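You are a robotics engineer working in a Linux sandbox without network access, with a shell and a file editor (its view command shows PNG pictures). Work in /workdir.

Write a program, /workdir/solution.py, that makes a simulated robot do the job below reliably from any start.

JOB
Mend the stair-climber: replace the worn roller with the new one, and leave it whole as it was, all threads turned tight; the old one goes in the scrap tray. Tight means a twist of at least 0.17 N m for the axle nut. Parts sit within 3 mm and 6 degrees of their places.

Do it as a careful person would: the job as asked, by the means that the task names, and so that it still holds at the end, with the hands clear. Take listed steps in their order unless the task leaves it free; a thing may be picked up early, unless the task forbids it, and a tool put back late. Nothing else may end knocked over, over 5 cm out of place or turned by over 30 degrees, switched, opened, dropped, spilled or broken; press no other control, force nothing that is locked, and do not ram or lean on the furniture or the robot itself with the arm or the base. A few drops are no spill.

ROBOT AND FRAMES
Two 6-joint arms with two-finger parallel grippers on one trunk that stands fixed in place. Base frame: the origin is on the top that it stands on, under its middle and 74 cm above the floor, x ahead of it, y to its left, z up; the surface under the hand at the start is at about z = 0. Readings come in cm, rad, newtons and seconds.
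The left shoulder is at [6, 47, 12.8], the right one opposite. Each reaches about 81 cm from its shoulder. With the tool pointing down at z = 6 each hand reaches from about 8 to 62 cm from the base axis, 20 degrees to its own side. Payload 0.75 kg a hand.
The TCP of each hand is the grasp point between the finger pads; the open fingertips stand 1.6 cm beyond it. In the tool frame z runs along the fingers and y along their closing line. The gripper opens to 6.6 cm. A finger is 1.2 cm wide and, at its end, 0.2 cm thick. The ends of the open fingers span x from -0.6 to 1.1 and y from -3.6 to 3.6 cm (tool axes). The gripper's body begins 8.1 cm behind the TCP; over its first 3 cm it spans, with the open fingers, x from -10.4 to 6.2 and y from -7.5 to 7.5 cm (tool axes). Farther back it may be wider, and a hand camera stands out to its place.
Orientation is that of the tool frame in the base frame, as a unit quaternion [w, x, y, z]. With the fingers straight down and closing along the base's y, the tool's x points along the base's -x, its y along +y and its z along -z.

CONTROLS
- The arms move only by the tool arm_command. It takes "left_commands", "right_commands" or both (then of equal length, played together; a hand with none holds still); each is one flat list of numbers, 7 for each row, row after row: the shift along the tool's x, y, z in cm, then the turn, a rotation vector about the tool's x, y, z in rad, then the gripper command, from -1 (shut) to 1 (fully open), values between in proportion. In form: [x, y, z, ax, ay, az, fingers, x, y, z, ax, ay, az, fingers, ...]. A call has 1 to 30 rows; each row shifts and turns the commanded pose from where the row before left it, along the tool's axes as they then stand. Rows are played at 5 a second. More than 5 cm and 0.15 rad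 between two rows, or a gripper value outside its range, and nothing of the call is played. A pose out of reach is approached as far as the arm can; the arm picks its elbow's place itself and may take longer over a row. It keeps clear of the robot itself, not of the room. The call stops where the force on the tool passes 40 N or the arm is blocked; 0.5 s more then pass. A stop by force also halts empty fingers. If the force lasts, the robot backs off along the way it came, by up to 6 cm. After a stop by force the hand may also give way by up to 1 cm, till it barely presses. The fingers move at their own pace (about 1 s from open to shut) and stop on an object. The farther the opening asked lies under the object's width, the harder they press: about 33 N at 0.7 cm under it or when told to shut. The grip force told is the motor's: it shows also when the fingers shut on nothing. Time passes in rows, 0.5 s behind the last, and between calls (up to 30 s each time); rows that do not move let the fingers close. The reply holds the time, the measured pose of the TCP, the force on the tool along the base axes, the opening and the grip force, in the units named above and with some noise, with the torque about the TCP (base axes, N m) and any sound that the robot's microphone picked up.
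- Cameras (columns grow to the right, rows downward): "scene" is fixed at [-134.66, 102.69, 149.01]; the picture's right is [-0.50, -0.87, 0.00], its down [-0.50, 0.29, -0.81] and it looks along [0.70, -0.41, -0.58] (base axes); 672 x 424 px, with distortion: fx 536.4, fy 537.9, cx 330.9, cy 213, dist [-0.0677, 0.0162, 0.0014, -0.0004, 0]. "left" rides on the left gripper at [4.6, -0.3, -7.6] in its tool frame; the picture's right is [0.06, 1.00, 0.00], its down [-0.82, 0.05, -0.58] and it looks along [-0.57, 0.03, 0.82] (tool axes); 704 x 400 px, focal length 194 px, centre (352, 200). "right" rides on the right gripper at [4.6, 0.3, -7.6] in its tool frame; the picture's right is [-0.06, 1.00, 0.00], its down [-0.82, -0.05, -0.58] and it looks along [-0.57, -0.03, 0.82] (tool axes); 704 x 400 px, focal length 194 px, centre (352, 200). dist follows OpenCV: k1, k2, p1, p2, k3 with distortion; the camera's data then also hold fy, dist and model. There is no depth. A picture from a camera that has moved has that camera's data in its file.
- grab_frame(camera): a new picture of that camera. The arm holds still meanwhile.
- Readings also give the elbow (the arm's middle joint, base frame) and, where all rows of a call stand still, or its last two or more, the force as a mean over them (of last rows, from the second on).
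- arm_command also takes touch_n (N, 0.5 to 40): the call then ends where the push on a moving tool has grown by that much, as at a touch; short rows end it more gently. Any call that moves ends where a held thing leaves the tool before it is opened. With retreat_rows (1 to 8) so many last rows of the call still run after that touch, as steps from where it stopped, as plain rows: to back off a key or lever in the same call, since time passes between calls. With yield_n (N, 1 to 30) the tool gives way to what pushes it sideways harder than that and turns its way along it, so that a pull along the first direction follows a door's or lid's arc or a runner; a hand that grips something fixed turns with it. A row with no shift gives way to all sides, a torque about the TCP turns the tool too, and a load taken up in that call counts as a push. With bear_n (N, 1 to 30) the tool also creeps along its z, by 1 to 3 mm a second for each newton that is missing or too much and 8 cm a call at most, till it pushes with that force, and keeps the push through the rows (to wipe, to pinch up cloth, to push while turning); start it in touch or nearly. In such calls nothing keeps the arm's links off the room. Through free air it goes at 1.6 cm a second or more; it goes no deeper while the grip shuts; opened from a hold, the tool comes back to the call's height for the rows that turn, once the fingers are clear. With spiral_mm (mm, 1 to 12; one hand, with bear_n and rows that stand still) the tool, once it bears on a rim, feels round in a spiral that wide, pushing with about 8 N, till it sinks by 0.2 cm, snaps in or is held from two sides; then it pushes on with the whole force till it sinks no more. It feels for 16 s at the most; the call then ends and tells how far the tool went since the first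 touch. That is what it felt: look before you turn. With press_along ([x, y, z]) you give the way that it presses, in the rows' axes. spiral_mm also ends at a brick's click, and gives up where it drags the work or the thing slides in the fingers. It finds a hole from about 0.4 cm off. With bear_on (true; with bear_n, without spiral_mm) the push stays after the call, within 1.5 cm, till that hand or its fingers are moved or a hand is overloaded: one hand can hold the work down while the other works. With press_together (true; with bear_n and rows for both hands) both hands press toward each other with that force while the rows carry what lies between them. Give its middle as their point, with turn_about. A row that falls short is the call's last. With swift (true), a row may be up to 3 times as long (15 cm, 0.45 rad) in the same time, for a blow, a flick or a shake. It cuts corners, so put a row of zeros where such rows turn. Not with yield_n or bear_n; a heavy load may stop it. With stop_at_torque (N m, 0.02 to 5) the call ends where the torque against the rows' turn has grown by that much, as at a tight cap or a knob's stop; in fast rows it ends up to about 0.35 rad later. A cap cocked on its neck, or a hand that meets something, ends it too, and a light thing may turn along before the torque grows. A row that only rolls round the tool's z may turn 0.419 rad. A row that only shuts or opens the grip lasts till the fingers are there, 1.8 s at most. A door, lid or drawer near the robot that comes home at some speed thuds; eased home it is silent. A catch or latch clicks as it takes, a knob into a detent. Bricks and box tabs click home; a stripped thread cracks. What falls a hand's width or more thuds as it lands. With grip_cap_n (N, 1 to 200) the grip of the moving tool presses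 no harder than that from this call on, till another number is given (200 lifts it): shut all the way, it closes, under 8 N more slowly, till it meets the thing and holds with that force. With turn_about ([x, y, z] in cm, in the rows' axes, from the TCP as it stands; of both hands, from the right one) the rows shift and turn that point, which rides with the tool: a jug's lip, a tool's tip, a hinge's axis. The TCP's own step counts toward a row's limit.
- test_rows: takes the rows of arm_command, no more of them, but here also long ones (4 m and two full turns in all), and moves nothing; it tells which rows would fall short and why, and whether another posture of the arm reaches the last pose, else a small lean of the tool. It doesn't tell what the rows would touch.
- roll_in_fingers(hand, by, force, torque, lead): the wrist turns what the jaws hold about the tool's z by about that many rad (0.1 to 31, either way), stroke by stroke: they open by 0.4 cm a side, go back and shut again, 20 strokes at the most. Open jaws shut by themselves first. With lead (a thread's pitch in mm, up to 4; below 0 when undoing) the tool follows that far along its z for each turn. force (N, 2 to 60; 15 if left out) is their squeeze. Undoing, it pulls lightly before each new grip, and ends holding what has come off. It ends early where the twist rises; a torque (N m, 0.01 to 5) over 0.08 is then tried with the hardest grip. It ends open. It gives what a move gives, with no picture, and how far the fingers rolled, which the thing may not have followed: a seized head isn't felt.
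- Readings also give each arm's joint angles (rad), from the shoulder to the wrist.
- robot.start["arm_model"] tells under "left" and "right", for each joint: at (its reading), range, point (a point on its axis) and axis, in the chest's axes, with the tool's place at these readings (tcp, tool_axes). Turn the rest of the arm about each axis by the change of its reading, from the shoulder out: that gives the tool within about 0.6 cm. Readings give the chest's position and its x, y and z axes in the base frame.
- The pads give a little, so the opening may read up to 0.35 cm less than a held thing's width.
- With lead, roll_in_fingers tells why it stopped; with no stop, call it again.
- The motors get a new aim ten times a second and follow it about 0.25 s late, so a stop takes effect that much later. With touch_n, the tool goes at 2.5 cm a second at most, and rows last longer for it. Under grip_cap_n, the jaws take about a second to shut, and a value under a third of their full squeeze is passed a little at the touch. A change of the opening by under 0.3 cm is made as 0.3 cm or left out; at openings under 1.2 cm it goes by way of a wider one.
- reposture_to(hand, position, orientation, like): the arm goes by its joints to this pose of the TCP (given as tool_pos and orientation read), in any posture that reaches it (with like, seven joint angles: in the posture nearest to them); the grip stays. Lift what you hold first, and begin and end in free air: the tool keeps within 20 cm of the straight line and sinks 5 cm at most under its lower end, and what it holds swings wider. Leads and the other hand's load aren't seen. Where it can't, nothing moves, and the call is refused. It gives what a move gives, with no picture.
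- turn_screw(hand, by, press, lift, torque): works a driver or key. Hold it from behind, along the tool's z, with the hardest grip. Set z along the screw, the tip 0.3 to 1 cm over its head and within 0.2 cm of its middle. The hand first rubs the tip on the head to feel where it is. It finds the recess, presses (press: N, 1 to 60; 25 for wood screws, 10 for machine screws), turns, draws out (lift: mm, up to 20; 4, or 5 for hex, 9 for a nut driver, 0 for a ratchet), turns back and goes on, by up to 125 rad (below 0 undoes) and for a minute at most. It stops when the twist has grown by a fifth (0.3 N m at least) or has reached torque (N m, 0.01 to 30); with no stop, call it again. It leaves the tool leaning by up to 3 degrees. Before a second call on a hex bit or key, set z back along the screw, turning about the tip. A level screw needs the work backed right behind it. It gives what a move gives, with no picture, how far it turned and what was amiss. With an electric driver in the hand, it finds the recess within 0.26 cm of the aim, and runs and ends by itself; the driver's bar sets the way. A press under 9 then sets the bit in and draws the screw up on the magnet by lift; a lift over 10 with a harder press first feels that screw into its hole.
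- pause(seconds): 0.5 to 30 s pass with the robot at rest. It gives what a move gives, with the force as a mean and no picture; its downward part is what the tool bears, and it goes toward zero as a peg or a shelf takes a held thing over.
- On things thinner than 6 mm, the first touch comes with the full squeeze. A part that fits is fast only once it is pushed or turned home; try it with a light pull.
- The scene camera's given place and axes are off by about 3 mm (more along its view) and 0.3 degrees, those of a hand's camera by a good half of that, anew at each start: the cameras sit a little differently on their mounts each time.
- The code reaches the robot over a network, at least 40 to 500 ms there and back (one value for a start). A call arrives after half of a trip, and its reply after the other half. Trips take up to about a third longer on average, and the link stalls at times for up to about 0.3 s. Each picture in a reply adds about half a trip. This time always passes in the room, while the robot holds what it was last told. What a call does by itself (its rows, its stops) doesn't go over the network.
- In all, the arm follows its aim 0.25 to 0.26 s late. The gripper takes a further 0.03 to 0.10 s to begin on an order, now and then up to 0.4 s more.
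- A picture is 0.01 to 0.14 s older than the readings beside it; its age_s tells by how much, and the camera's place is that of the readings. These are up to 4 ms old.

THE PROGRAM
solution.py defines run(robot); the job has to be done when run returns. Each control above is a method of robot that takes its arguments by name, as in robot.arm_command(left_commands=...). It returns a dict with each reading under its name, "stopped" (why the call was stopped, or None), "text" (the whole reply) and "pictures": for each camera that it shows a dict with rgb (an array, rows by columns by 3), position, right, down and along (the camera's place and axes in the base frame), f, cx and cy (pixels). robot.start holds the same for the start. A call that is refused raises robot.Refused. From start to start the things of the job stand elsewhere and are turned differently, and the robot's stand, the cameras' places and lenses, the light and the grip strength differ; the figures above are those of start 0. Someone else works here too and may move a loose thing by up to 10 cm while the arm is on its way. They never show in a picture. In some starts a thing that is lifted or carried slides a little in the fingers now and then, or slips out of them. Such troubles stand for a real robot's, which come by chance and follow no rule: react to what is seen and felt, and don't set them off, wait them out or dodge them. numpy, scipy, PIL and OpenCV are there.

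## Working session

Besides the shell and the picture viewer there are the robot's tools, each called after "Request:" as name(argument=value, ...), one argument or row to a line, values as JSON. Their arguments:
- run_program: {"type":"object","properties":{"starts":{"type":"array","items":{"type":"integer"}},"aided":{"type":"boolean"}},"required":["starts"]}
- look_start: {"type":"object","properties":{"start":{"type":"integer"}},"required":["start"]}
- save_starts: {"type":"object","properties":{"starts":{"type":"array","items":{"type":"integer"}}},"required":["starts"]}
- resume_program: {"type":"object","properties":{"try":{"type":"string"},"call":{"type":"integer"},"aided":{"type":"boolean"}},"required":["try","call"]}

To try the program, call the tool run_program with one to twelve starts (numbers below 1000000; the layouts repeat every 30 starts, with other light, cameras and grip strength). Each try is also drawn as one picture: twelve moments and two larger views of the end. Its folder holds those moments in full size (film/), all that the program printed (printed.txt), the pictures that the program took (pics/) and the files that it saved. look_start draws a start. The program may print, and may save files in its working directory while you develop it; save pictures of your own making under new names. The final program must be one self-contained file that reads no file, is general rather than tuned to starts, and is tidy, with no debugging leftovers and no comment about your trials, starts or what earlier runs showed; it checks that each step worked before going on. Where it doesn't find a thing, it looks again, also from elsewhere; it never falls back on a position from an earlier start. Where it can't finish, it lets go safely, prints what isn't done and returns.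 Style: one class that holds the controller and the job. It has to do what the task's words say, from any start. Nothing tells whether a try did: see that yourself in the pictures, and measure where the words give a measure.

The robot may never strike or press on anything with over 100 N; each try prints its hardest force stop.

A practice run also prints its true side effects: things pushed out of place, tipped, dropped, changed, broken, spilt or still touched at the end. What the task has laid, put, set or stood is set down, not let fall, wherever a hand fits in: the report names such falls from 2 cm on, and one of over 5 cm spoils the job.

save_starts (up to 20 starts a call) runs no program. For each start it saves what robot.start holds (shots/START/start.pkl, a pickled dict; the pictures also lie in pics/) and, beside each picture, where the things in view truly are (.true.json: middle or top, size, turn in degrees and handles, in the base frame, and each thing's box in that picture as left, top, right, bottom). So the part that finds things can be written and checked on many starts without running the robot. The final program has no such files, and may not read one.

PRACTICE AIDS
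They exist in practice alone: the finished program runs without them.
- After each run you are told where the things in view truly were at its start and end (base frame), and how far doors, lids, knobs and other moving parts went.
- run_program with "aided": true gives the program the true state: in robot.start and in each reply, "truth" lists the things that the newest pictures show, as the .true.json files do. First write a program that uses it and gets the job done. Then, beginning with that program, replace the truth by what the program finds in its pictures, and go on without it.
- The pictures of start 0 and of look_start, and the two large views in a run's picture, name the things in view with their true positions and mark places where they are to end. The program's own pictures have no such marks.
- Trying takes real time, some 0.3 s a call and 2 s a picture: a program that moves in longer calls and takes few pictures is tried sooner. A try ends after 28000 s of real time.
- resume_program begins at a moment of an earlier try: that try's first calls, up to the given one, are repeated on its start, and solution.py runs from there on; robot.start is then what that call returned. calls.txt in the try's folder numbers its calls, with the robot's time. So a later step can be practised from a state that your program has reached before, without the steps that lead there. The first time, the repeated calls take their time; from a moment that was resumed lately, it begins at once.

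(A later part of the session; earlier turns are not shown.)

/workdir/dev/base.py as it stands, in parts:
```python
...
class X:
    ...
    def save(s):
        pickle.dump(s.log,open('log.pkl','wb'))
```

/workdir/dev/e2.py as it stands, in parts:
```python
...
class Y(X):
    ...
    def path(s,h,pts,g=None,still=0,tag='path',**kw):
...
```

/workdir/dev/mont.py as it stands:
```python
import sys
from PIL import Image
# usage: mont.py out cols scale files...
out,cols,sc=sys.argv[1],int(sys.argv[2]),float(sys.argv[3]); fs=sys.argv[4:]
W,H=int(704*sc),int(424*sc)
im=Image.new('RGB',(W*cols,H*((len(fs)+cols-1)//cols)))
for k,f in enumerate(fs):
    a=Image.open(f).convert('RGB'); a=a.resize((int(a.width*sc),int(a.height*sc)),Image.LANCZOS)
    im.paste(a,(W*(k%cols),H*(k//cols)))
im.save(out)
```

Request:
run_program(
  starts=[1,3,16,15],
  aided=true,
)

```text
start 1: the program ran to its end; ended at 54 s after 36 calls; force stops 0; side effects: none; picture: runs/005_start1/film.png
truly, at the start (base frame, cm): inner star plate middle [27.8, -10.0, 5.4], turned -90.0 degrees; trolley roller middle [31.7, -10.0, 4.7], turned -90.0 degrees; brass spacer middle [31.7, -10.0, 6.2], turned -90.0 degrees; trolley roller middle [23.9, -5.5, 4.7], turned -90.0 degrees; roller middle [22.1, -29.3, 1.0], turned 121.0 degrees; outer star plate middle [27.8, -10.0, 7.5], turned -90.0 degrees; hub collar middle [26.5, -10.0, 8.7], turned -90.0 degrees; axle nut middle [31.7, -10.0, 8.0], turned -90.0 degrees; axle nut middle [23.9, -5.5, 8.0], turned -90.0 degrees; axle nut middle [23.9, -14.5, 8.0], turned -90.0 degrees; hub cap middle [26.5, -10.0, 10.2], turned -90.0 degrees; worn roller middle [23.9, -14.5, 4.7], turned -90.0 degrees; scrap top [14.1, 14.9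, 0.4], turned -124.0 degrees; climber leaflet middle [48.9, 3.5, 13.3], turned -82.0 degrees; scrap tray middle [14.1, 14.9, 1.5], turned -124.0 degrees
truly, at the end (base frame, cm): inner star plate middle [27.8, -10.0, 5.4], turned -90.0 degrees; trolley roller middle [31.7, -10.0, 4.7], turned -90.0 degrees; brass spacer middle [31.7, -10.0, 6.2], turned -90.0 degrees; trolley roller middle [23.9, -5.5, 4.7], turned -90.0 degrees; roller middle [22.1, -29.3, 1.0], turned 121.0 degrees; outer star plate middle [27.8, -10.0, 7.5], turned -90.0 degrees; hub collar middle [26.5, -10.0, 8.7], turned -90.0 degrees; axle nut middle [31.7, -10.0, 8.0], turned -90.0 degrees; axle nut middle [23.9, -5.5, 8.0], turned -90.0 degrees; axle nut middle [23.9, -14.5, 8.0], turned -90.0 degrees; hub cap middle [26.5, -10.0, 10.2], turned -90.0 degrees; worn roller middle [23.9, -14.5, 4.7], turned -90.0 degrees; scrap top [14.1, 14.9, 0.4], turned -124.0 degrees; scrap tray middle [14.1, 14.9, 1.5], turned -124.0 degrees; climber leaflet middle [48.9, 3.5, 13.3], turned -82.0 degrees
move t 0.8 pos [34.64  6.52 27.97] d [ 1.74  0.26 -5.03] dR [-1.  -0.8 -0.1] F [-0.5, 1.6, 1.3] T [-0.23, -0.14, -0.01] w 6.6 0.1 None []
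move t 3.8 pos [23.6  35.97 23.95] d [ 1.6  -0.03 -6.05] dR [-0.5 -0.4  0.2] F [5.2, -4.7, 3.7] T [-0.16, -0.27, 0.04] w 6.6 0.1 None []
move t 4.9 pos [ 31.1  -25.92  32.35] d [ 0.31  0.09 -0.65] dR [-0.7  0.8  0.1] F [-1.2, -1.9, -7.2] T [0.13, -0.15, 0.02] w 6.6 0.1 None []
move t 6.9 pos [ 19.17 -21.78  27.61] d [ 0.17  0.22 -0.39] dR [-0.7  0.  -0.7] F [4.6, 9.1, 6.4] T [-0.19, 0.14, 0.01] w 6.6 0.0 None []
move t 8.9 pos [ 20.21 -29.77  21.93] d [ 0.21  0.23 -0.07] dR [-0.5  0.2  0.4] F [5.0, 7.0, 5.2] T [-0.2, 0.14, -0.05] w 6.6 0.1 None []
move t 11.3 pos [ 26.39 -10.21  20.21] d [-0.11 -0.21  0.21] dR [-0.  -0.3 -0.3] F [-6.1, -11.9, -4.9] T [0.2, -0.19, -0.02] w 6.6 0.2 None []
  e [-4 -1  7  0 -3  1] b [-1  7  9 10 -9  0] p [-0.05  0.19  0.12] None
  e [-1 -3 -4  2  4 -5] b [-1  4  6 11 -6 -4] p [ 0.05  0.02 -0.2 ] None
  e [ 3 -3  2 -5  3  6] b [ 1  1  8  7 -4  1] p [ 0.08  0.09 -0.08] None
  e [ 0  6  0  0 -1  0] b [ 1  6  8  7 -5  1] p [-0.03  0.    0.32] None
  e [ 0  2  4  2 -3 -2] b [ 2  7 11  8 -8  0] p [ 0.07 -0.01  0.18] None
  e [-5 -2  0  3 -3  1] b [ -2   6  11  11 -10   1] p [-0.08  0.01 -0.05] None
  e [-1 -2 -5  3  6 -1] b [-3  4  6 13 -5  0] p [ 0.08 -0.01 -0.22] None
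  e [ -1 -13   1  -3   0  -6] b [-4 -6  7 11 -5 -4] p [-0.09  0.04 -0.49] None
  e [ 4 -5  4 -3 -2  9] b [ -1 -10  10   8  -7   3] p [ 0.13 -0.01 -0.06] None
  e [-2 19 -2  3  0 -3] b [-3  6  9 10 -7  0] p [-0.01 -0.06  0.8 ] None
  e [ 2  1  0  1  0 -2] b [-1  7  9 11 -7 -2] p [ 0.07 -0.06  0.09] None
move t 44.2 pos [ 26.54 -25.7   14.66] d [ 0.04  0.3  -0.34] dR [-0.6  0.6  0.9] F [7.4, 7.4, 1.8] T [-0.22, 0.12, 0.03] w 6.6 0.1 None []
  e [ 1  8 -3 -2  2  0] b [-1 13  6  9 -5 -1] p [ 0.01 -0.04  0.17] None
  e [ 5 -3  4 -3 -3  5] b [ 3 11  9  7 -8  3] p [0.09 0.   0.04] None
move t 51.2 pos [ 26.55 -26.01   6.92] d [0.29 0.04 0.46] dR [ 0.2 -0.5  0.2] F [0.4, -0.6, 4.6] T [-0.13, 0.21, 0.02] w 3.28 0.2 None []
move t 53.2 pos [ 26.55 -25.95   6.86] d [0.29 0.1  0.4 ] dR [ 0.3 -0.7  0.2] F [0.8, 1.1, 3.9] T [-0.16, 0.21, 0.01] w 1.0 0.1 None []
real 44.97120141983032

start 3: the program ran to its end; ended at 51 s after 36 calls; force stops 0; side effects: none; picture: runs/005_start3/film.png
truly, at the start (base frame, cm): inner star plate middle [12.8, -5.0, 5.4], turned -90.0 degrees; trolley roller middle [16.7, -5.0, 4.7], turned -90.0 degrees; trolley roller middle [8.9, -0.5, 4.7], turned -90.0 degrees; roller middle [6.8, -16.9, 1.0], turned 81.0 degrees; outer star plate middle [12.8, -5.0, 7.5], turned -90.0 degrees; hub collar middle [11.5, -5.0, 8.7], turned -90.0 degrees; axle nut middle [16.7, -5.0, 8.0], turned -90.0 degrees; axle nut middle [8.9, -0.5, 8.0], turned -90.0 degrees; axle nut middle [8.9, -9.5, 8.0], turned -90.0 degrees; hub cap middle [11.5, -5.0, 10.2], turned -90.0 degrees; worn roller middle [8.9, -9.5, 4.7], turned -90.0 degrees; scrap top [7.0, 16.4, 0.4], turned -61.0 degrees; climber leaflet middle [38.0, 2.0, 13.3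], turned -99.0 degrees; scrap tray middle [7.0, 16.4, 1.5], turned -61.0 degrees
truly, at the end (base frame, cm): inner star plate middle [12.8, -5.0, 5.4], turned -90.0 degrees; trolley roller middle [16.7, -5.0, 4.7], turned -90.0 degrees; brass spacer middle [16.7, -5.0, 6.2], turned -90.0 degrees; trolley roller middle [8.9, -0.5, 4.7], turned -90.0 degrees; brass spacer middle [8.9, -0.5, 6.2], turned -90.0 degrees; roller middle [6.8, -16.9, 1.0], turned 81.0 degrees; outer star plate middle [12.8, -5.0, 7.5], turned -90.0 degrees; hub collar middle [11.5, -5.0, 8.7], turned -90.0 degrees; axle nut middle [16.7, -5.0, 8.0], turned -90.0 degrees; axle nut middle [8.9, -0.5, 8.0], turned -90.0 degrees; axle nut middle [8.9, -9.5, 8.0], turned -90.0 degrees; hub cap middle [11.5, -5.0, 10.2], turned -90.0 degrees; worn roller middle [8.9, -9.5, 4.7], turned -90.0 degrees; scrap top [7.0, 16.4, 0.4], turned -61.0 degrees; climber leaflet middle [38.0, 2.0, 13.3], turned -99.0 degrees; scrap tray middle [7.0, 16.4, 1.5], turned -61.0 degrees
move t 1.0 pos [27.6   4.82 30.37] d [ 0.86  0.25 -2.63] dR [-0.6 -0.3 -0. ] F [-5.4, 10.5, -6.1] T [-0.19, -0.13, -0.01] w 6.6 0.0 None []
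move t 3.8 pos [22.87 35.9  26.81] d [ 0.87 -0.1  -3.19] dR [-0.8 -0.  -0. ] F [4.6, -3.9, 3.5] T [-0.11, -0.29, -0.01] w 6.6 0.0 None []
move t 5.0 pos [ 31.72 -25.05  32.73] d [ 0.08 -0.07 -0.27] dR [-0.2  0.1  0.1] F [-3.1, -4.4, -7.0] T [0.13, -0.22, 0.01] w 6.6 0.0 None []
move t 7.0 pos [ 19.26 -21.78  27.78] d [ 0.26  0.22 -0.22] dR [-0.8  0.1 -0.7] F [3.4, 7.2, 6.3] T [-0.26, 0.14, 0.0] w 6.6 0.1 None []
move t 8.7 pos [ 20.19 -29.79  22.02] d [0.19 0.21 0.02] dR [-0.4  0.1  0.3] F [5.3, 5.3, 3.9] T [-0.22, 0.22, 0.01] w 6.6 0.0 None []
move t 11.1 pos [11.78 -5.14 19.81] d [ 0.28 -0.14 -0.19] dR [ 0.  -0.6 -0.4] F [-1.3, -11.4, -5.6] T [0.3, 0.01, -0.03] w 6.6 0.1 None []
  e [-2 -3  1  9  3  1] b [ 1  6  4 17 -4  0] p [ 0.12  0.05 -0.07] None
  e [ -2  -8  11  -2 -10  -2] b [ -1   0  13  16 -12  -1] p [-0.03  0.12  0.01] None
  e [-2 -8 -5  2  6  0] b [-2 -6  9 18 -7 -2] p [ 0.    0.   -0.42] None
  e [ 2 10  4 -5 -4  0] b [  0   2  12  13 -11  -2] p [-0.01  0.    0.6 ] None
  e [ 0  0  0 -2  2  2] b [ 0  2 12 12 -9  0] p [-0.01  0.02  0.02] None
  e [ 0 -4  4  5 -3  1] b [  0  -1  15  16 -11   1] p [ 0.12  0.03 -0.09] None
  e [  2  -4 -10  -2   7  -2] b [ 2 -5  7 14 -5 -1] p [ 0.02 -0.1  -0.51] None
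  e [ -1 -14   5   0  -5   2] b [  1 -16  12  15  -9   0] p [-0.03  0.07 -0.38] None
  e [-4 -2 -4  3  6 -4] b [ -2 -17   9  17  -5  -3] p [-0.08  0.04 -0.14] None
  e [ 2 18  2 -2 -2  4] b [ 0 -3 11 16 -6  0] p [ 0.04 -0.05  0.89] None
  e [-2  4 -3  2  0 -3] b [-2  1  9 18 -6 -2] p [-0.04 -0.07  0.1 ] None
move t 42.6 pos [ 11.49 -20.66  14.7 ] d [-0.01  0.34 -0.3 ] dR [-0.6 -0.5  0.2] F [1.1, 9.4, 1.9] T [-0.06, 0.05, 0.01] w 6.6 0.1 None []
  e [-1  3  4 -2 -1 -4] b [-3  3 12 16 -7 -6] p [0.01 0.12 0.15] None
  e [ 6  5 -3  2  6  1] b [ 2  7 10 18 -2 -5] p [ 0.16 -0.04  0.03] None
move t 49.1 pos [ 11.57 -21.07   6.94] d [0.33 0.21 0.33] dR [ 0.5 -1.  -0.2] F [-0.1, -0.9, 3.7] T [-0.08, 0.05, 0.04] w 3.3 0.0 None []
move t 51.0 pos [ 11.52 -21.07   6.91] d [0.28 0.21 0.3 ] dR [ 0.6 -0.8 -0.2] F [-0.2, 2.6, 4.6] T [-0.3, 0.02, -0.03] w 1.0 0.0 None []
real 44.6044442653656

start 16: the program ran to its end; ended at 60 s after 36 calls; force stops 0; side effects: none; picture: runs/005_start16/film.png
truly, at the start (base frame, cm): inner star plate middle [17.8, -10.0, 5.4], turned -90.0 degrees; trolley roller middle [21.7, -10.0, 4.7], turned -90.0 degrees; brass spacer middle [21.7, -10.0, 6.2], turned -90.0 degrees; trolley roller middle [13.9, -5.5, 4.7], turned -90.0 degrees; roller middle [23.5, -31.5, 1.0], turned -82.0 degrees; outer star plate middle [17.8, -10.0, 7.5], turned -90.0 degrees; hub collar middle [16.5, -10.0, 8.7], turned -90.0 degrees; axle nut middle [21.7, -10.0, 8.0], turned -90.0 degrees; axle nut middle [13.9, -5.5, 8.0], turned -90.0 degrees; axle nut middle [13.9, -14.5, 8.0], turned -90.0 degrees; hub cap middle [16.5, -10.0, 10.2], turned -90.0 degrees; worn roller middle [13.9, -14.5, 4.7], turned -90.0 degrees; scrap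 top [15.0, 20.7, 0.4], turned -78.0 degrees; climber leaflet middle [42.0, 2.1, 13.3], turned -89.0 degrees; scrap tray middle [15.0, 20.7, 1.5], turned -78.0 degrees
truly, at the end (base frame, cm): inner star plate middle [17.8, -10.0, 5.4], turned -90.0 degrees; trolley roller middle [21.7, -10.0, 4.7], turned -90.0 degrees; brass spacer middle [21.7, -10.0, 6.2], turned -90.0 degrees; trolley roller middle [13.9, -5.5, 4.7], turned -90.0 degrees; brass spacer middle [13.9, -5.5, 6.2], turned -90.0 degrees; roller middle [23.5, -31.5, 1.0], turned -82.0 degrees; outer star plate middle [17.8, -10.0, 7.5], turned -90.0 degrees; hub collar middle [16.5, -10.0, 8.7], turned -90.0 degrees; axle nut middle [21.7, -10.0, 8.0], turned -90.0 degrees; axle nut middle [13.9, -5.5, 8.0], turned -90.0 degrees; axle nut middle [13.9, -14.5, 8.0], turned -90.0 degrees; hub cap middle [16.5, -10.0, 10.2], turned -90.0 degrees; worn roller middle [13.9, -14.5, 4.7], turned -90.0 degrees; scrap top [15.0, 20.7, 0.4], turned -78.0 degrees; scrap tray middle [15.0, 20.7, 1.5], turned -78.0 degrees; climber leaflet middle [42.0, 2.1, 13.3], turned -89.0 degrees
move t 0.9 pos [28.65  2.63 27.22] d [ 1.68  0.3  -5.78] dR [-0.5 -0.3 -0.1] F [-2.5, 5.0, -2.4] T [-0.27, -0.14, -0.08] w 6.59 0.1 None []
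move t 4.3 pos [23.84 35.72 23.75] d [ 1.84 -0.28 -6.25] dR [-0.9 -0.2  0.2] F [5.8, -4.8, 3.8] T [-0.09, -0.2, 0.0] w 6.59 0.0 None []
move t 5.6 pos [ 36.91 -38.68  31.87] d [ 0.37 -0.06 -1.13] dR [-0.2  1.   0.1] F [2.1, -0.7, -4.4] T [0.08, -0.25, 0.02] w 6.59 0.1 None []
move t 8.2 pos [ 19.   -22.25  28.11] d [ 0.   -0.25  0.11] dR [-0.2 -0.5 -0.5] F [0.9, 1.0, 2.4] T [-0.13, 0.1, -0.03] w 6.59 0.2 None []
move t 11.0 pos [ 20.2  -29.78  21.71] d [ 0.2   0.22 -0.29] dR [-0.9 -0.   0.1] F [4.4, 6.6, 3.8] T [-0.28, 0.11, -0.06] w 6.59 0.0 None []
move t 13.5 pos [ 16.77 -10.47  19.75] d [ 0.27 -0.47 -0.25] dR [-0.3 -0.8 -0.5] F [-1.4, -9.7, -3.6] T [0.27, -0.1, -0.03] w 6.59 0.0 None []
  e [-5  0 -1 14  4 -3] b [-2  8  2 21 -3 -2] p [ 0.08  0.04 -0.05] None
  e [ 0 -4  6 -2 -5  0] b [-2  5  7 20 -6 -2] p [-0.02  0.07 -0.01] None
  e [-2 -4  1  3  0 -3] b [-4  1  8 22 -6 -5] p [-0.02  0.05 -0.16] None
  e [ 2 -1  3 -3  1 -1] b [-2  1 11 19 -5 -5] p [0.07 0.08 0.03] None
  e [ 2 -3 -5 -2  6  3] b [-1 -2  6 17 -1 -3] p [ 0.   -0.04 -0.21] None
  e [ -3  10 -14   3   5   1] b [-3  6 -5 20  3 -2] p [-0.08 -0.21  0.03] None
  e [-1 -2  7 -2 -4 -3] b [-4  4  1 18  0 -4] p [-0.04  0.11  0.11] None
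  e [  5 -11   6  -3  -5   3] b [ 0 -5  5 16 -4 -1] p [ 0.06  0.04 -0.26] None
  e [-2 -6  0  0  2  0] b [ -2 -10   6  16  -3  -1] p [-0.06  0.09 -0.21] None
  e [ 2 19 -6 -1  4  2] b [ 0  5  1 15  0  1] p [-0.06 -0.11  0.53] None
  e [-2 -2  2  1  0 -3] b [-2  3  2 16  0 -1] p [-0.05  0.04 -0.07] None
move t 49.5 pos [ 16.82 -25.51  14.77] d [ 0.32  0.49 -0.23] dR [-0.5 -0.5  0.8] F [3.3, 8.2, 0.4] T [0.32, -0.05, -0.01] w 6.59 0.1 None []
  e [ 7  7  2  2  0 -3] b [ 4  9  4 17  0 -3] p [ 0.17 -0.01  0.18] None
  e [-4  5  0  3 -3 -9] b [  0  14   3  20  -3 -10] p [-0.07 -0.02  0.13] None
move t 57.0 pos [ 16.31 -25.99   7.  ] d [0.23 0.01 0.31] dR [ 0.2 -0.8  0.1] F [-2.4, -0.7, 4.7] T [-0.17, -0.02, 0.02] w 3.31 0.1 None []
move t 59.6 pos [ 16.3  -26.02   6.97] d [ 0.22 -0.02  0.28] dR [ 0.1 -0.8  0.1] F [-0.5, -2.0, 2.5] T [0.02, 0.01, 0.0] w 1.01 0.0 None []
real 48.66111755371094

start 15: the program ran to its end; ended at 50 s after 36 calls; force stops 0; side effects: none; picture: runs/005_start15/film.png
truly, at the start (base frame, cm): inner star plate middle [17.8, -10.0, 5.4], turned -90.0 degrees; trolley roller middle [21.7, -10.0, 4.7], turned -90.0 degrees; trolley roller middle [13.9, -5.5, 4.7], turned -90.0 degrees; roller middle [0.8, -20.1, 1.0], turned -129.0 degrees; outer star plate middle [17.8, -10.0, 7.5], turned -90.0 degrees; hub collar middle [16.5, -10.0, 8.7], turned -90.0 degrees; axle nut middle [21.7, -10.0, 8.0], turned -90.0 degrees; axle nut middle [13.9, -5.5, 8.0], turned -90.0 degrees; axle nut middle [13.9, -14.5, 8.0], turned -90.0 degrees; hub cap middle [16.5, -10.0, 10.2], turned -90.0 degrees; worn roller middle [13.9, -14.5, 4.7], turned -90.0 degrees; scrap top [11.2, 16.6, 0.4], turned -120.0 degrees; climber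 leaflet middle [38.3, -17.4, 13.3], turned -97.0 degrees
truly, at the end (base frame, cm): inner star plate middle [17.8, -10.0, 5.4], turned -90.0 degrees; trolley roller middle [21.7, -10.0, 4.7], turned -90.0 degrees; brass spacer middle [21.7, -10.0, 6.2], turned -90.0 degrees; trolley roller middle [13.9, -5.5, 4.7], turned -90.0 degrees; roller middle [0.8, -20.1, 1.0], turned -129.0 degrees; outer star plate middle [17.8, -10.0, 7.5], turned -90.0 degrees; hub collar middle [16.5, -10.0, 8.7], turned -90.0 degrees; axle nut middle [21.7, -10.0, 8.0], turned -90.0 degrees; axle nut middle [13.9, -5.5, 8.0], turned -90.0 degrees; axle nut middle [13.9, -14.5, 8.0], turned -90.0 degrees; hub cap middle [16.5, -10.0, 10.2], turned -90.0 degrees; worn roller middle [13.9, -14.5, 4.7], turned -90.0 degrees; scrap top [11.2, 16.6, 0.4], turned -120.0 degrees; climber leaflet middle [38.3, -17.4, 13.3], turned -97.0 degrees; scrap tray middle [11.2, 16.6, 1.5], turned -120.0 degrees
move t 0.8 pos [28.6  47.03 32.79] d [ 0.51 -0.01 -0.21] dR [-0.1  0.1  0. ] F [7.4, -0.6, 5.6] T [0.06, -0.33, 0.0] w 6.6 0.1 None []
move t 2.4 pos [22.44 36.01 29.83] d [ 0.44  0.01 -0.17] dR [0.6 0.3 0.5] F [5.2, -2.2, 7.0] T [0.13, 0.29, -0.05] w 6.6 0.1 None []
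move t 3.3 pos [ 23.05 -33.58  32.91] d [ 0.2   0.11 -0.09] dR [-0.5  0.7 -0. ] F [5.8, 3.7, 5.9] T [-0.16, 0.22, 0.03] w 6.6 0.2 None []
move t 5.3 pos [ 18.84 -22.33  28.23] d [-0.16 -0.33  0.23] dR [ 0.5 -0.5 -0.5] F [0.8, -0.3, 4.9] T [-0.23, 0.21, 0.01] w 6.6 0.0 None []
move t 7.1 pos [ 19.87 -29.58  21.92] d [-0.13  0.42 -0.08] dR [-0.8  0.4 -0.1] F [3.4, 6.4, 4.3] T [-0.21, 0.21, -0.03] w 6.6 0.2 None []
move t 9.2 pos [ 16.36 -10.18  20.15] d [-0.14 -0.18  0.15] dR [-0.4 -0.4 -0.4] F [-2.8, -10.4, -4.0] T [0.18, -0.01, -0.02] w 6.6 0.0 None []
  e [-5 -2 -1  3  2 -1] b [-2  6  2 12 -4 -1] p [-0.18  0.11 -0.15] None
  e [ 2 -2 -6 -3  5 -1] b [-1  5 -2 10  0 -2] p [-0.02 -0.06 -0.32] None
  e [-2 -2  4  0 -9 -1] b [-3  3  1 10 -7 -3] p [-0.08  0.02  0.01] None
  e [4 1 0 0 6 6] b [ 1  4  1 10 -2  2] p [0.16 0.06 0.06] None
  e [ 2 -1  0  0  8  1] b [2 3 0 9 4 3] p [ 0.12  0.07 -0.05] None
  e [-3 -4 -2  2  1 -4] b [ 0  0 -2 11  5  0] p [-0.09  0.   -0.18] None
  e [  4  -4   9  -2 -11   6] b [ 4 -4  5  9 -4  5] p [0.1  0.02 0.13] None
  e [-6  1 -7  3  2 -7] b [-1 -3  0 12 -2  0] p [-0.14 -0.1  -0.17] None
  e [1 1 4 0 0 3] b [-1 -3  3 12 -3  2] p [0.06 0.09 0.12] None
  e [-2  3  3  4 -2 -2] b [-3  0  6 15 -4  1] p [0.   0.02 0.24] None
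  e [ 3  1  3 -6 -3 -1] b [ 0  0  9 10 -7  0] p [0.01 0.01 0.1 ] None
move t 41.1 pos [ 16.61 -25.68  14.6 ] d [ 0.11  0.32 -0.4 ] dR [-0.3 -0.   0.9] F [2.4, 8.0, 0.6] T [0.3, -0.04, -0.03] w 6.6 0.0 None []
  e [ 0  3 -4  0  5  2] b [-1  3  5 10 -3  1] p [ 0.01  0.02 -0.01] None
  e [ 1  1  2  3  0 -5] b [ 0  4  6 12 -3 -3] p [0.1  0.   0.07] None
move t 47.8 pos [ 16.51 -25.95   7.04] d [0.21 0.11 0.23] dR [ 0.3 -0.5 -0.1] F [0.7, -0.7, 4.1] T [-0.29, 0.07, 0.02] w 3.29 0.1 None []
move t 49.7 pos [ 16.5  -26.     6.91] d [0.2  0.06 0.1 ] dR [-0.  -0.5 -0.1] F [-1.3, -2.8, 0.9] T [0.1, -0.02, 0.04] w 0.99 0.2 None []
real 42.36066484451294
```

```bash
cd /workdir; ls runs
```

```text
003_start0
004_start0
005_start1
005_start15
005_start16
005_start3
```

```bash
cd /workdir; f(){ ls runs/005_start$1/pics/*right.png | sed -n "$2p"; }; python3 dev/mont.py m.png 3 0.95 $(for s in 1 3 16 15; do f $s 2; f $s 7; f $s 11; done)
```

```text
(no output)
```

View /workdir/m.png

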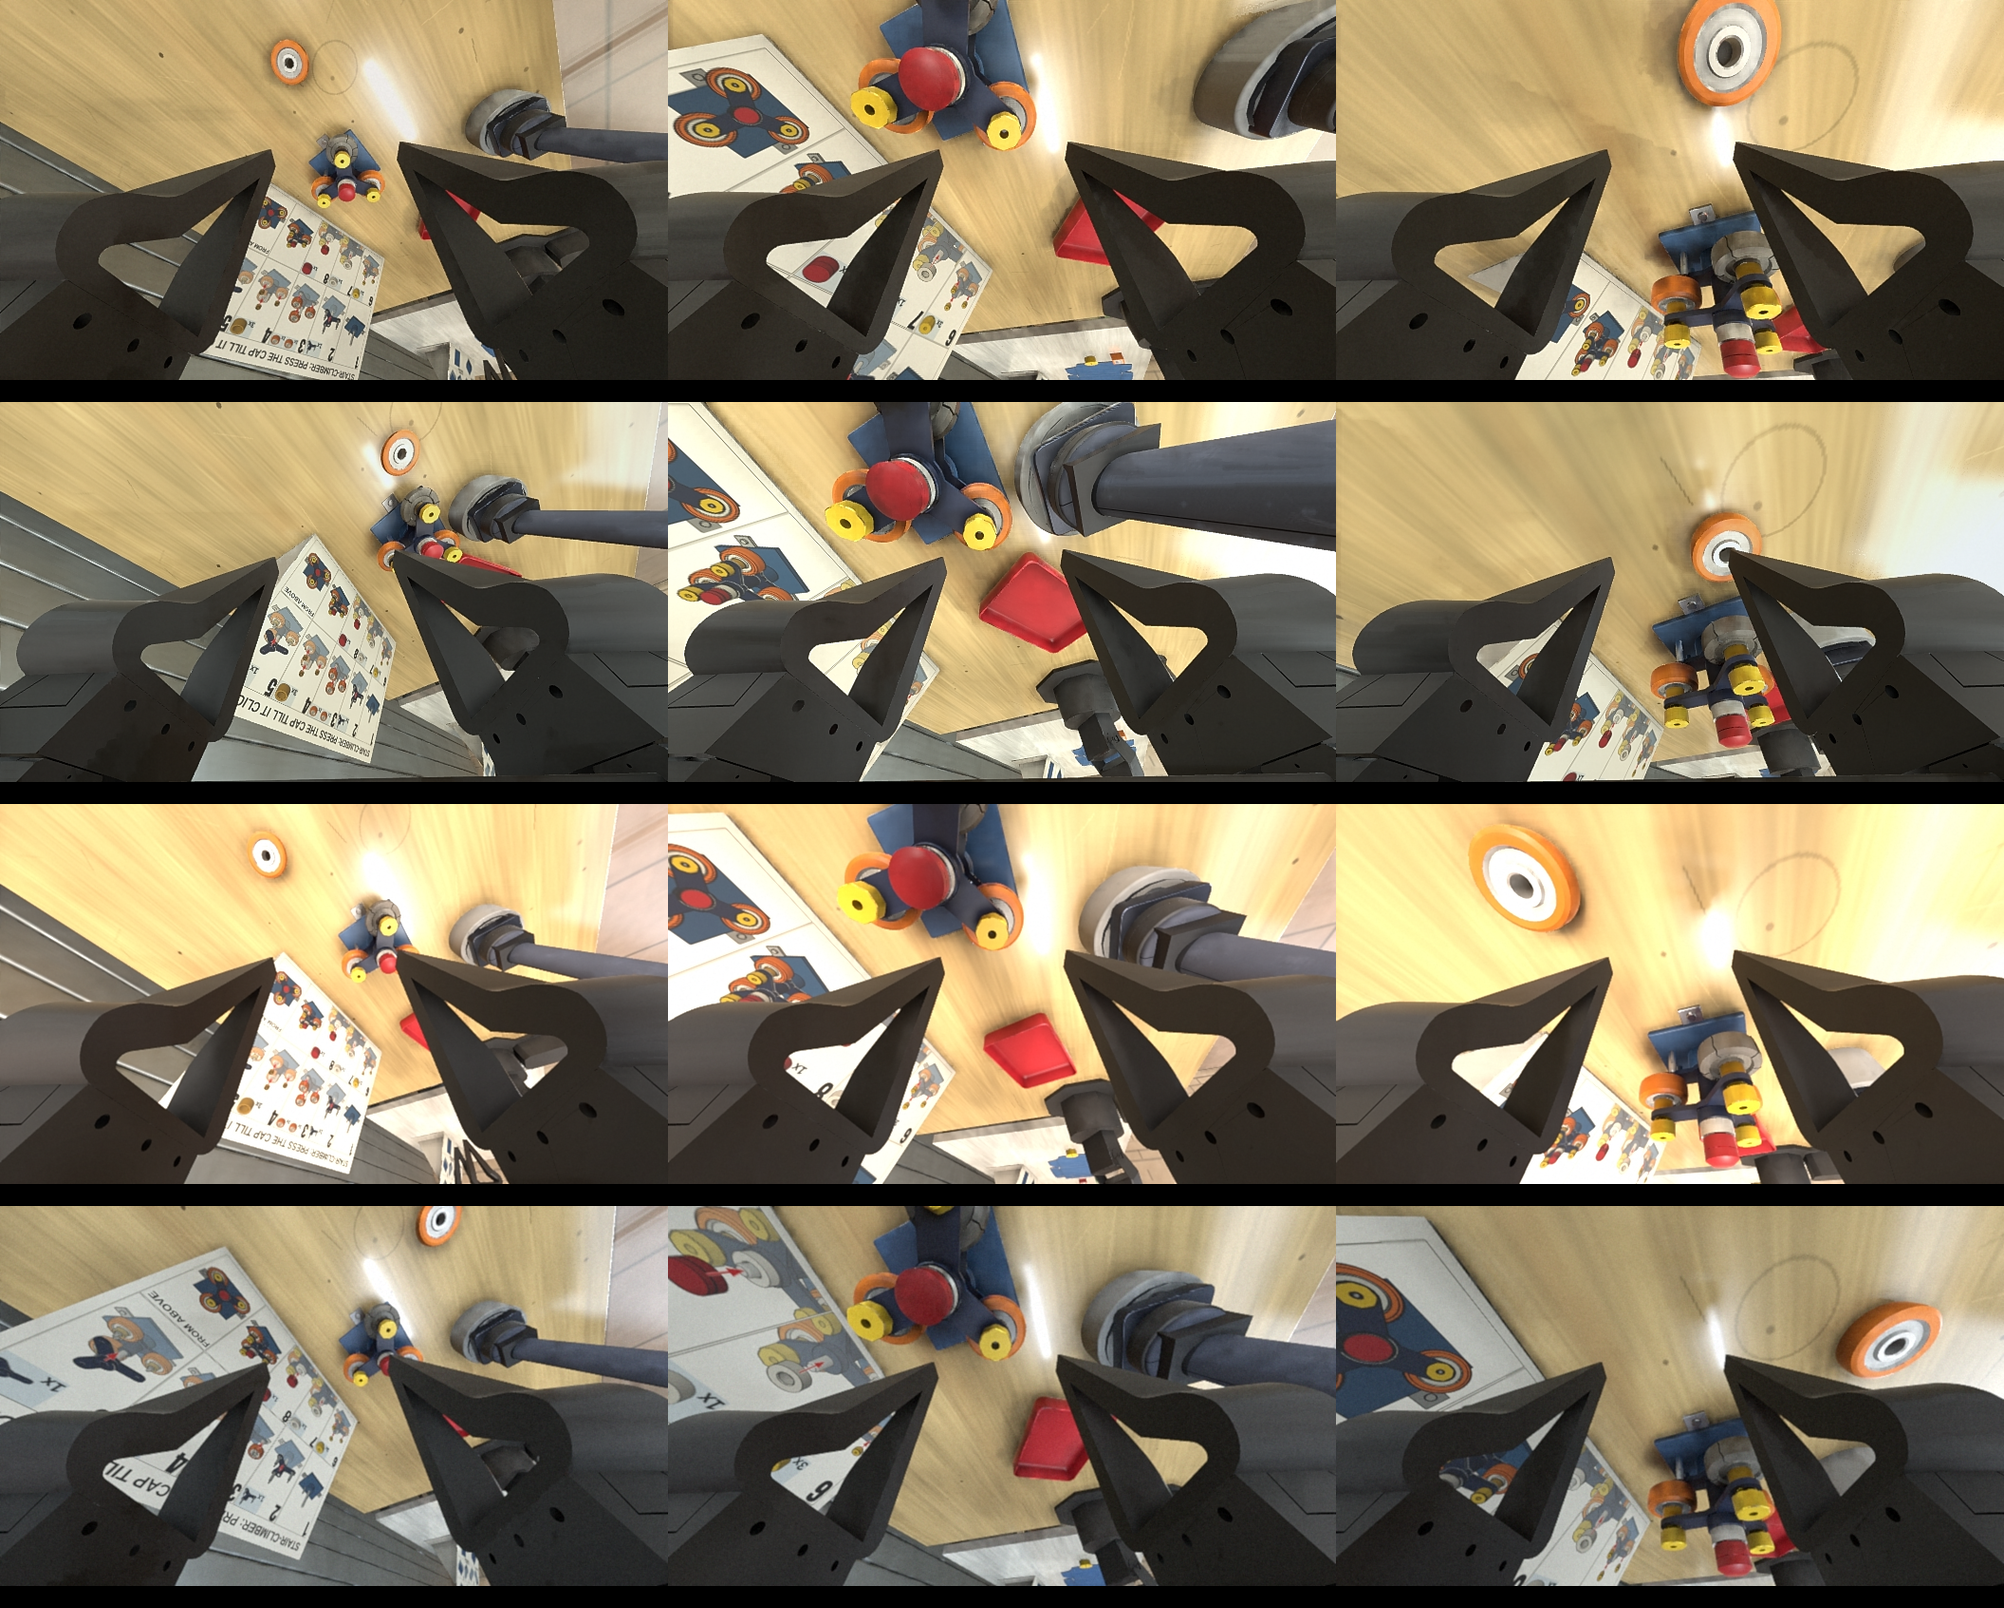

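```bash
cd /workdir; cat > dev/vis.py <<'E'
import numpy as np, cv2
from scipy.spatial.transform import Rotation as Rot
from scipy.ndimage import map_coordinates
F,CX,CY=193.6,351.5,199.5
def T_(R,t):
    T=np.eye(4);T[:3,:3]=R;T[:3,3]=t;return T
def camT(p): return T_(Rot.from_matrix(np.array([p['right'],p['down'],p['along']]).T).as_matrix(),p['position'])
def ap(T,P): return P@T[:3,:3].T+T[:3,3]
def proj(P): return P[...,:2]/np.maximum(P[...,2:],0.3)*F+[CX,CY]
def expT(x): return T_(Rot.from_rotvec(x[3:]).as_matrix(),x[:3])
AX=[np.array([5.2*np.cos(a),5.2*np.sin(a)]) for a in np.radians([0,120,240])]
def ring(c,r,z,n=48):
    a=np.arange(n)*2*np.pi/n
    return np.c_[c[0]+r*np.cos(a),c[1]+r*np.sin(a),np.full(n,z)]
def rev(c,prof,n=48): return np.vstack([ring(c,r,z,n) for r,z in prof])
def prism(xy,z0,z1): return np.vstack([np.c_[xy,np.full(len(xy),z)] for z in(z0,z1)])
def samples(img,uv,nrm,L):
    s=np.arange(-L-1,L+1.01,0.5); tan=nrm[:,::-1]*[1,-1]
    out=0
    for k in(-0.8,0,0.8):
        g=(uv+k*tan)[:,None]+s[None,:,None]*nrm[:,None]
        out=out+cv2.remap(img,g[...,0].astype('f4'),g[...,1].astype('f4'),cv2.INTER_LINEAR,borderMode=cv2.BORDER_REPLICATE)
    return s,out/3
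def draw(rgb,items,box=None,sc=4):
    x0,y0,x1,y1=box or (0,0,704,400)
    im=cv2.resize(rgb[y0:y1,x0:x1],None,fx=sc,fy=sc,interpolation=cv2.INTER_CUBIC)
    for uv,col in items:
        for u,v in uv: cv2.circle(im,(int(round((u-x0+0.5)*sc-0.5)),int(round((v-y0+0.5)*sc-0.5))),1,col,-1)
    return im
E
python3 - <<'E'
import sys,pickle,numpy as np
sys.path.insert(0,'dev')
from vis import *
from PIL import Image
ims=[]
for s,H in [(1,(26.5,-10)),(3,(11.5,-5)),(16,(16.5,-10)),(15,(16.5,-10))]:
    L=[r for t,r,c in pickle.load(open(f'runs/005_start{s}/log.pkl','rb')) if t=='pic' and 'right' in r['pictures']]
    for k in (3,9):
        p=L[k]['pictures']['right']; T=np.linalg.inv(camT(p))@T_(np.eye(3),[*H,0])
        P=np.vstack([ring(a,1.25,8.8) for a in AX]+[ring(a,2.75,5.5) for a in AX]+[ring((0,0),1.4,11.1)])
        ims.append(draw(p['rgb'],[(proj(ap(T,P)),(0,255,0))],(230,0,480,220) if k==3 else (270,180,520,400),2))
Image.fromarray(np.vstack([np.hstack(ims[0::2]),np.hstack(ims[1::2])])).save('m.png')
E
```

```text
(no output)
```

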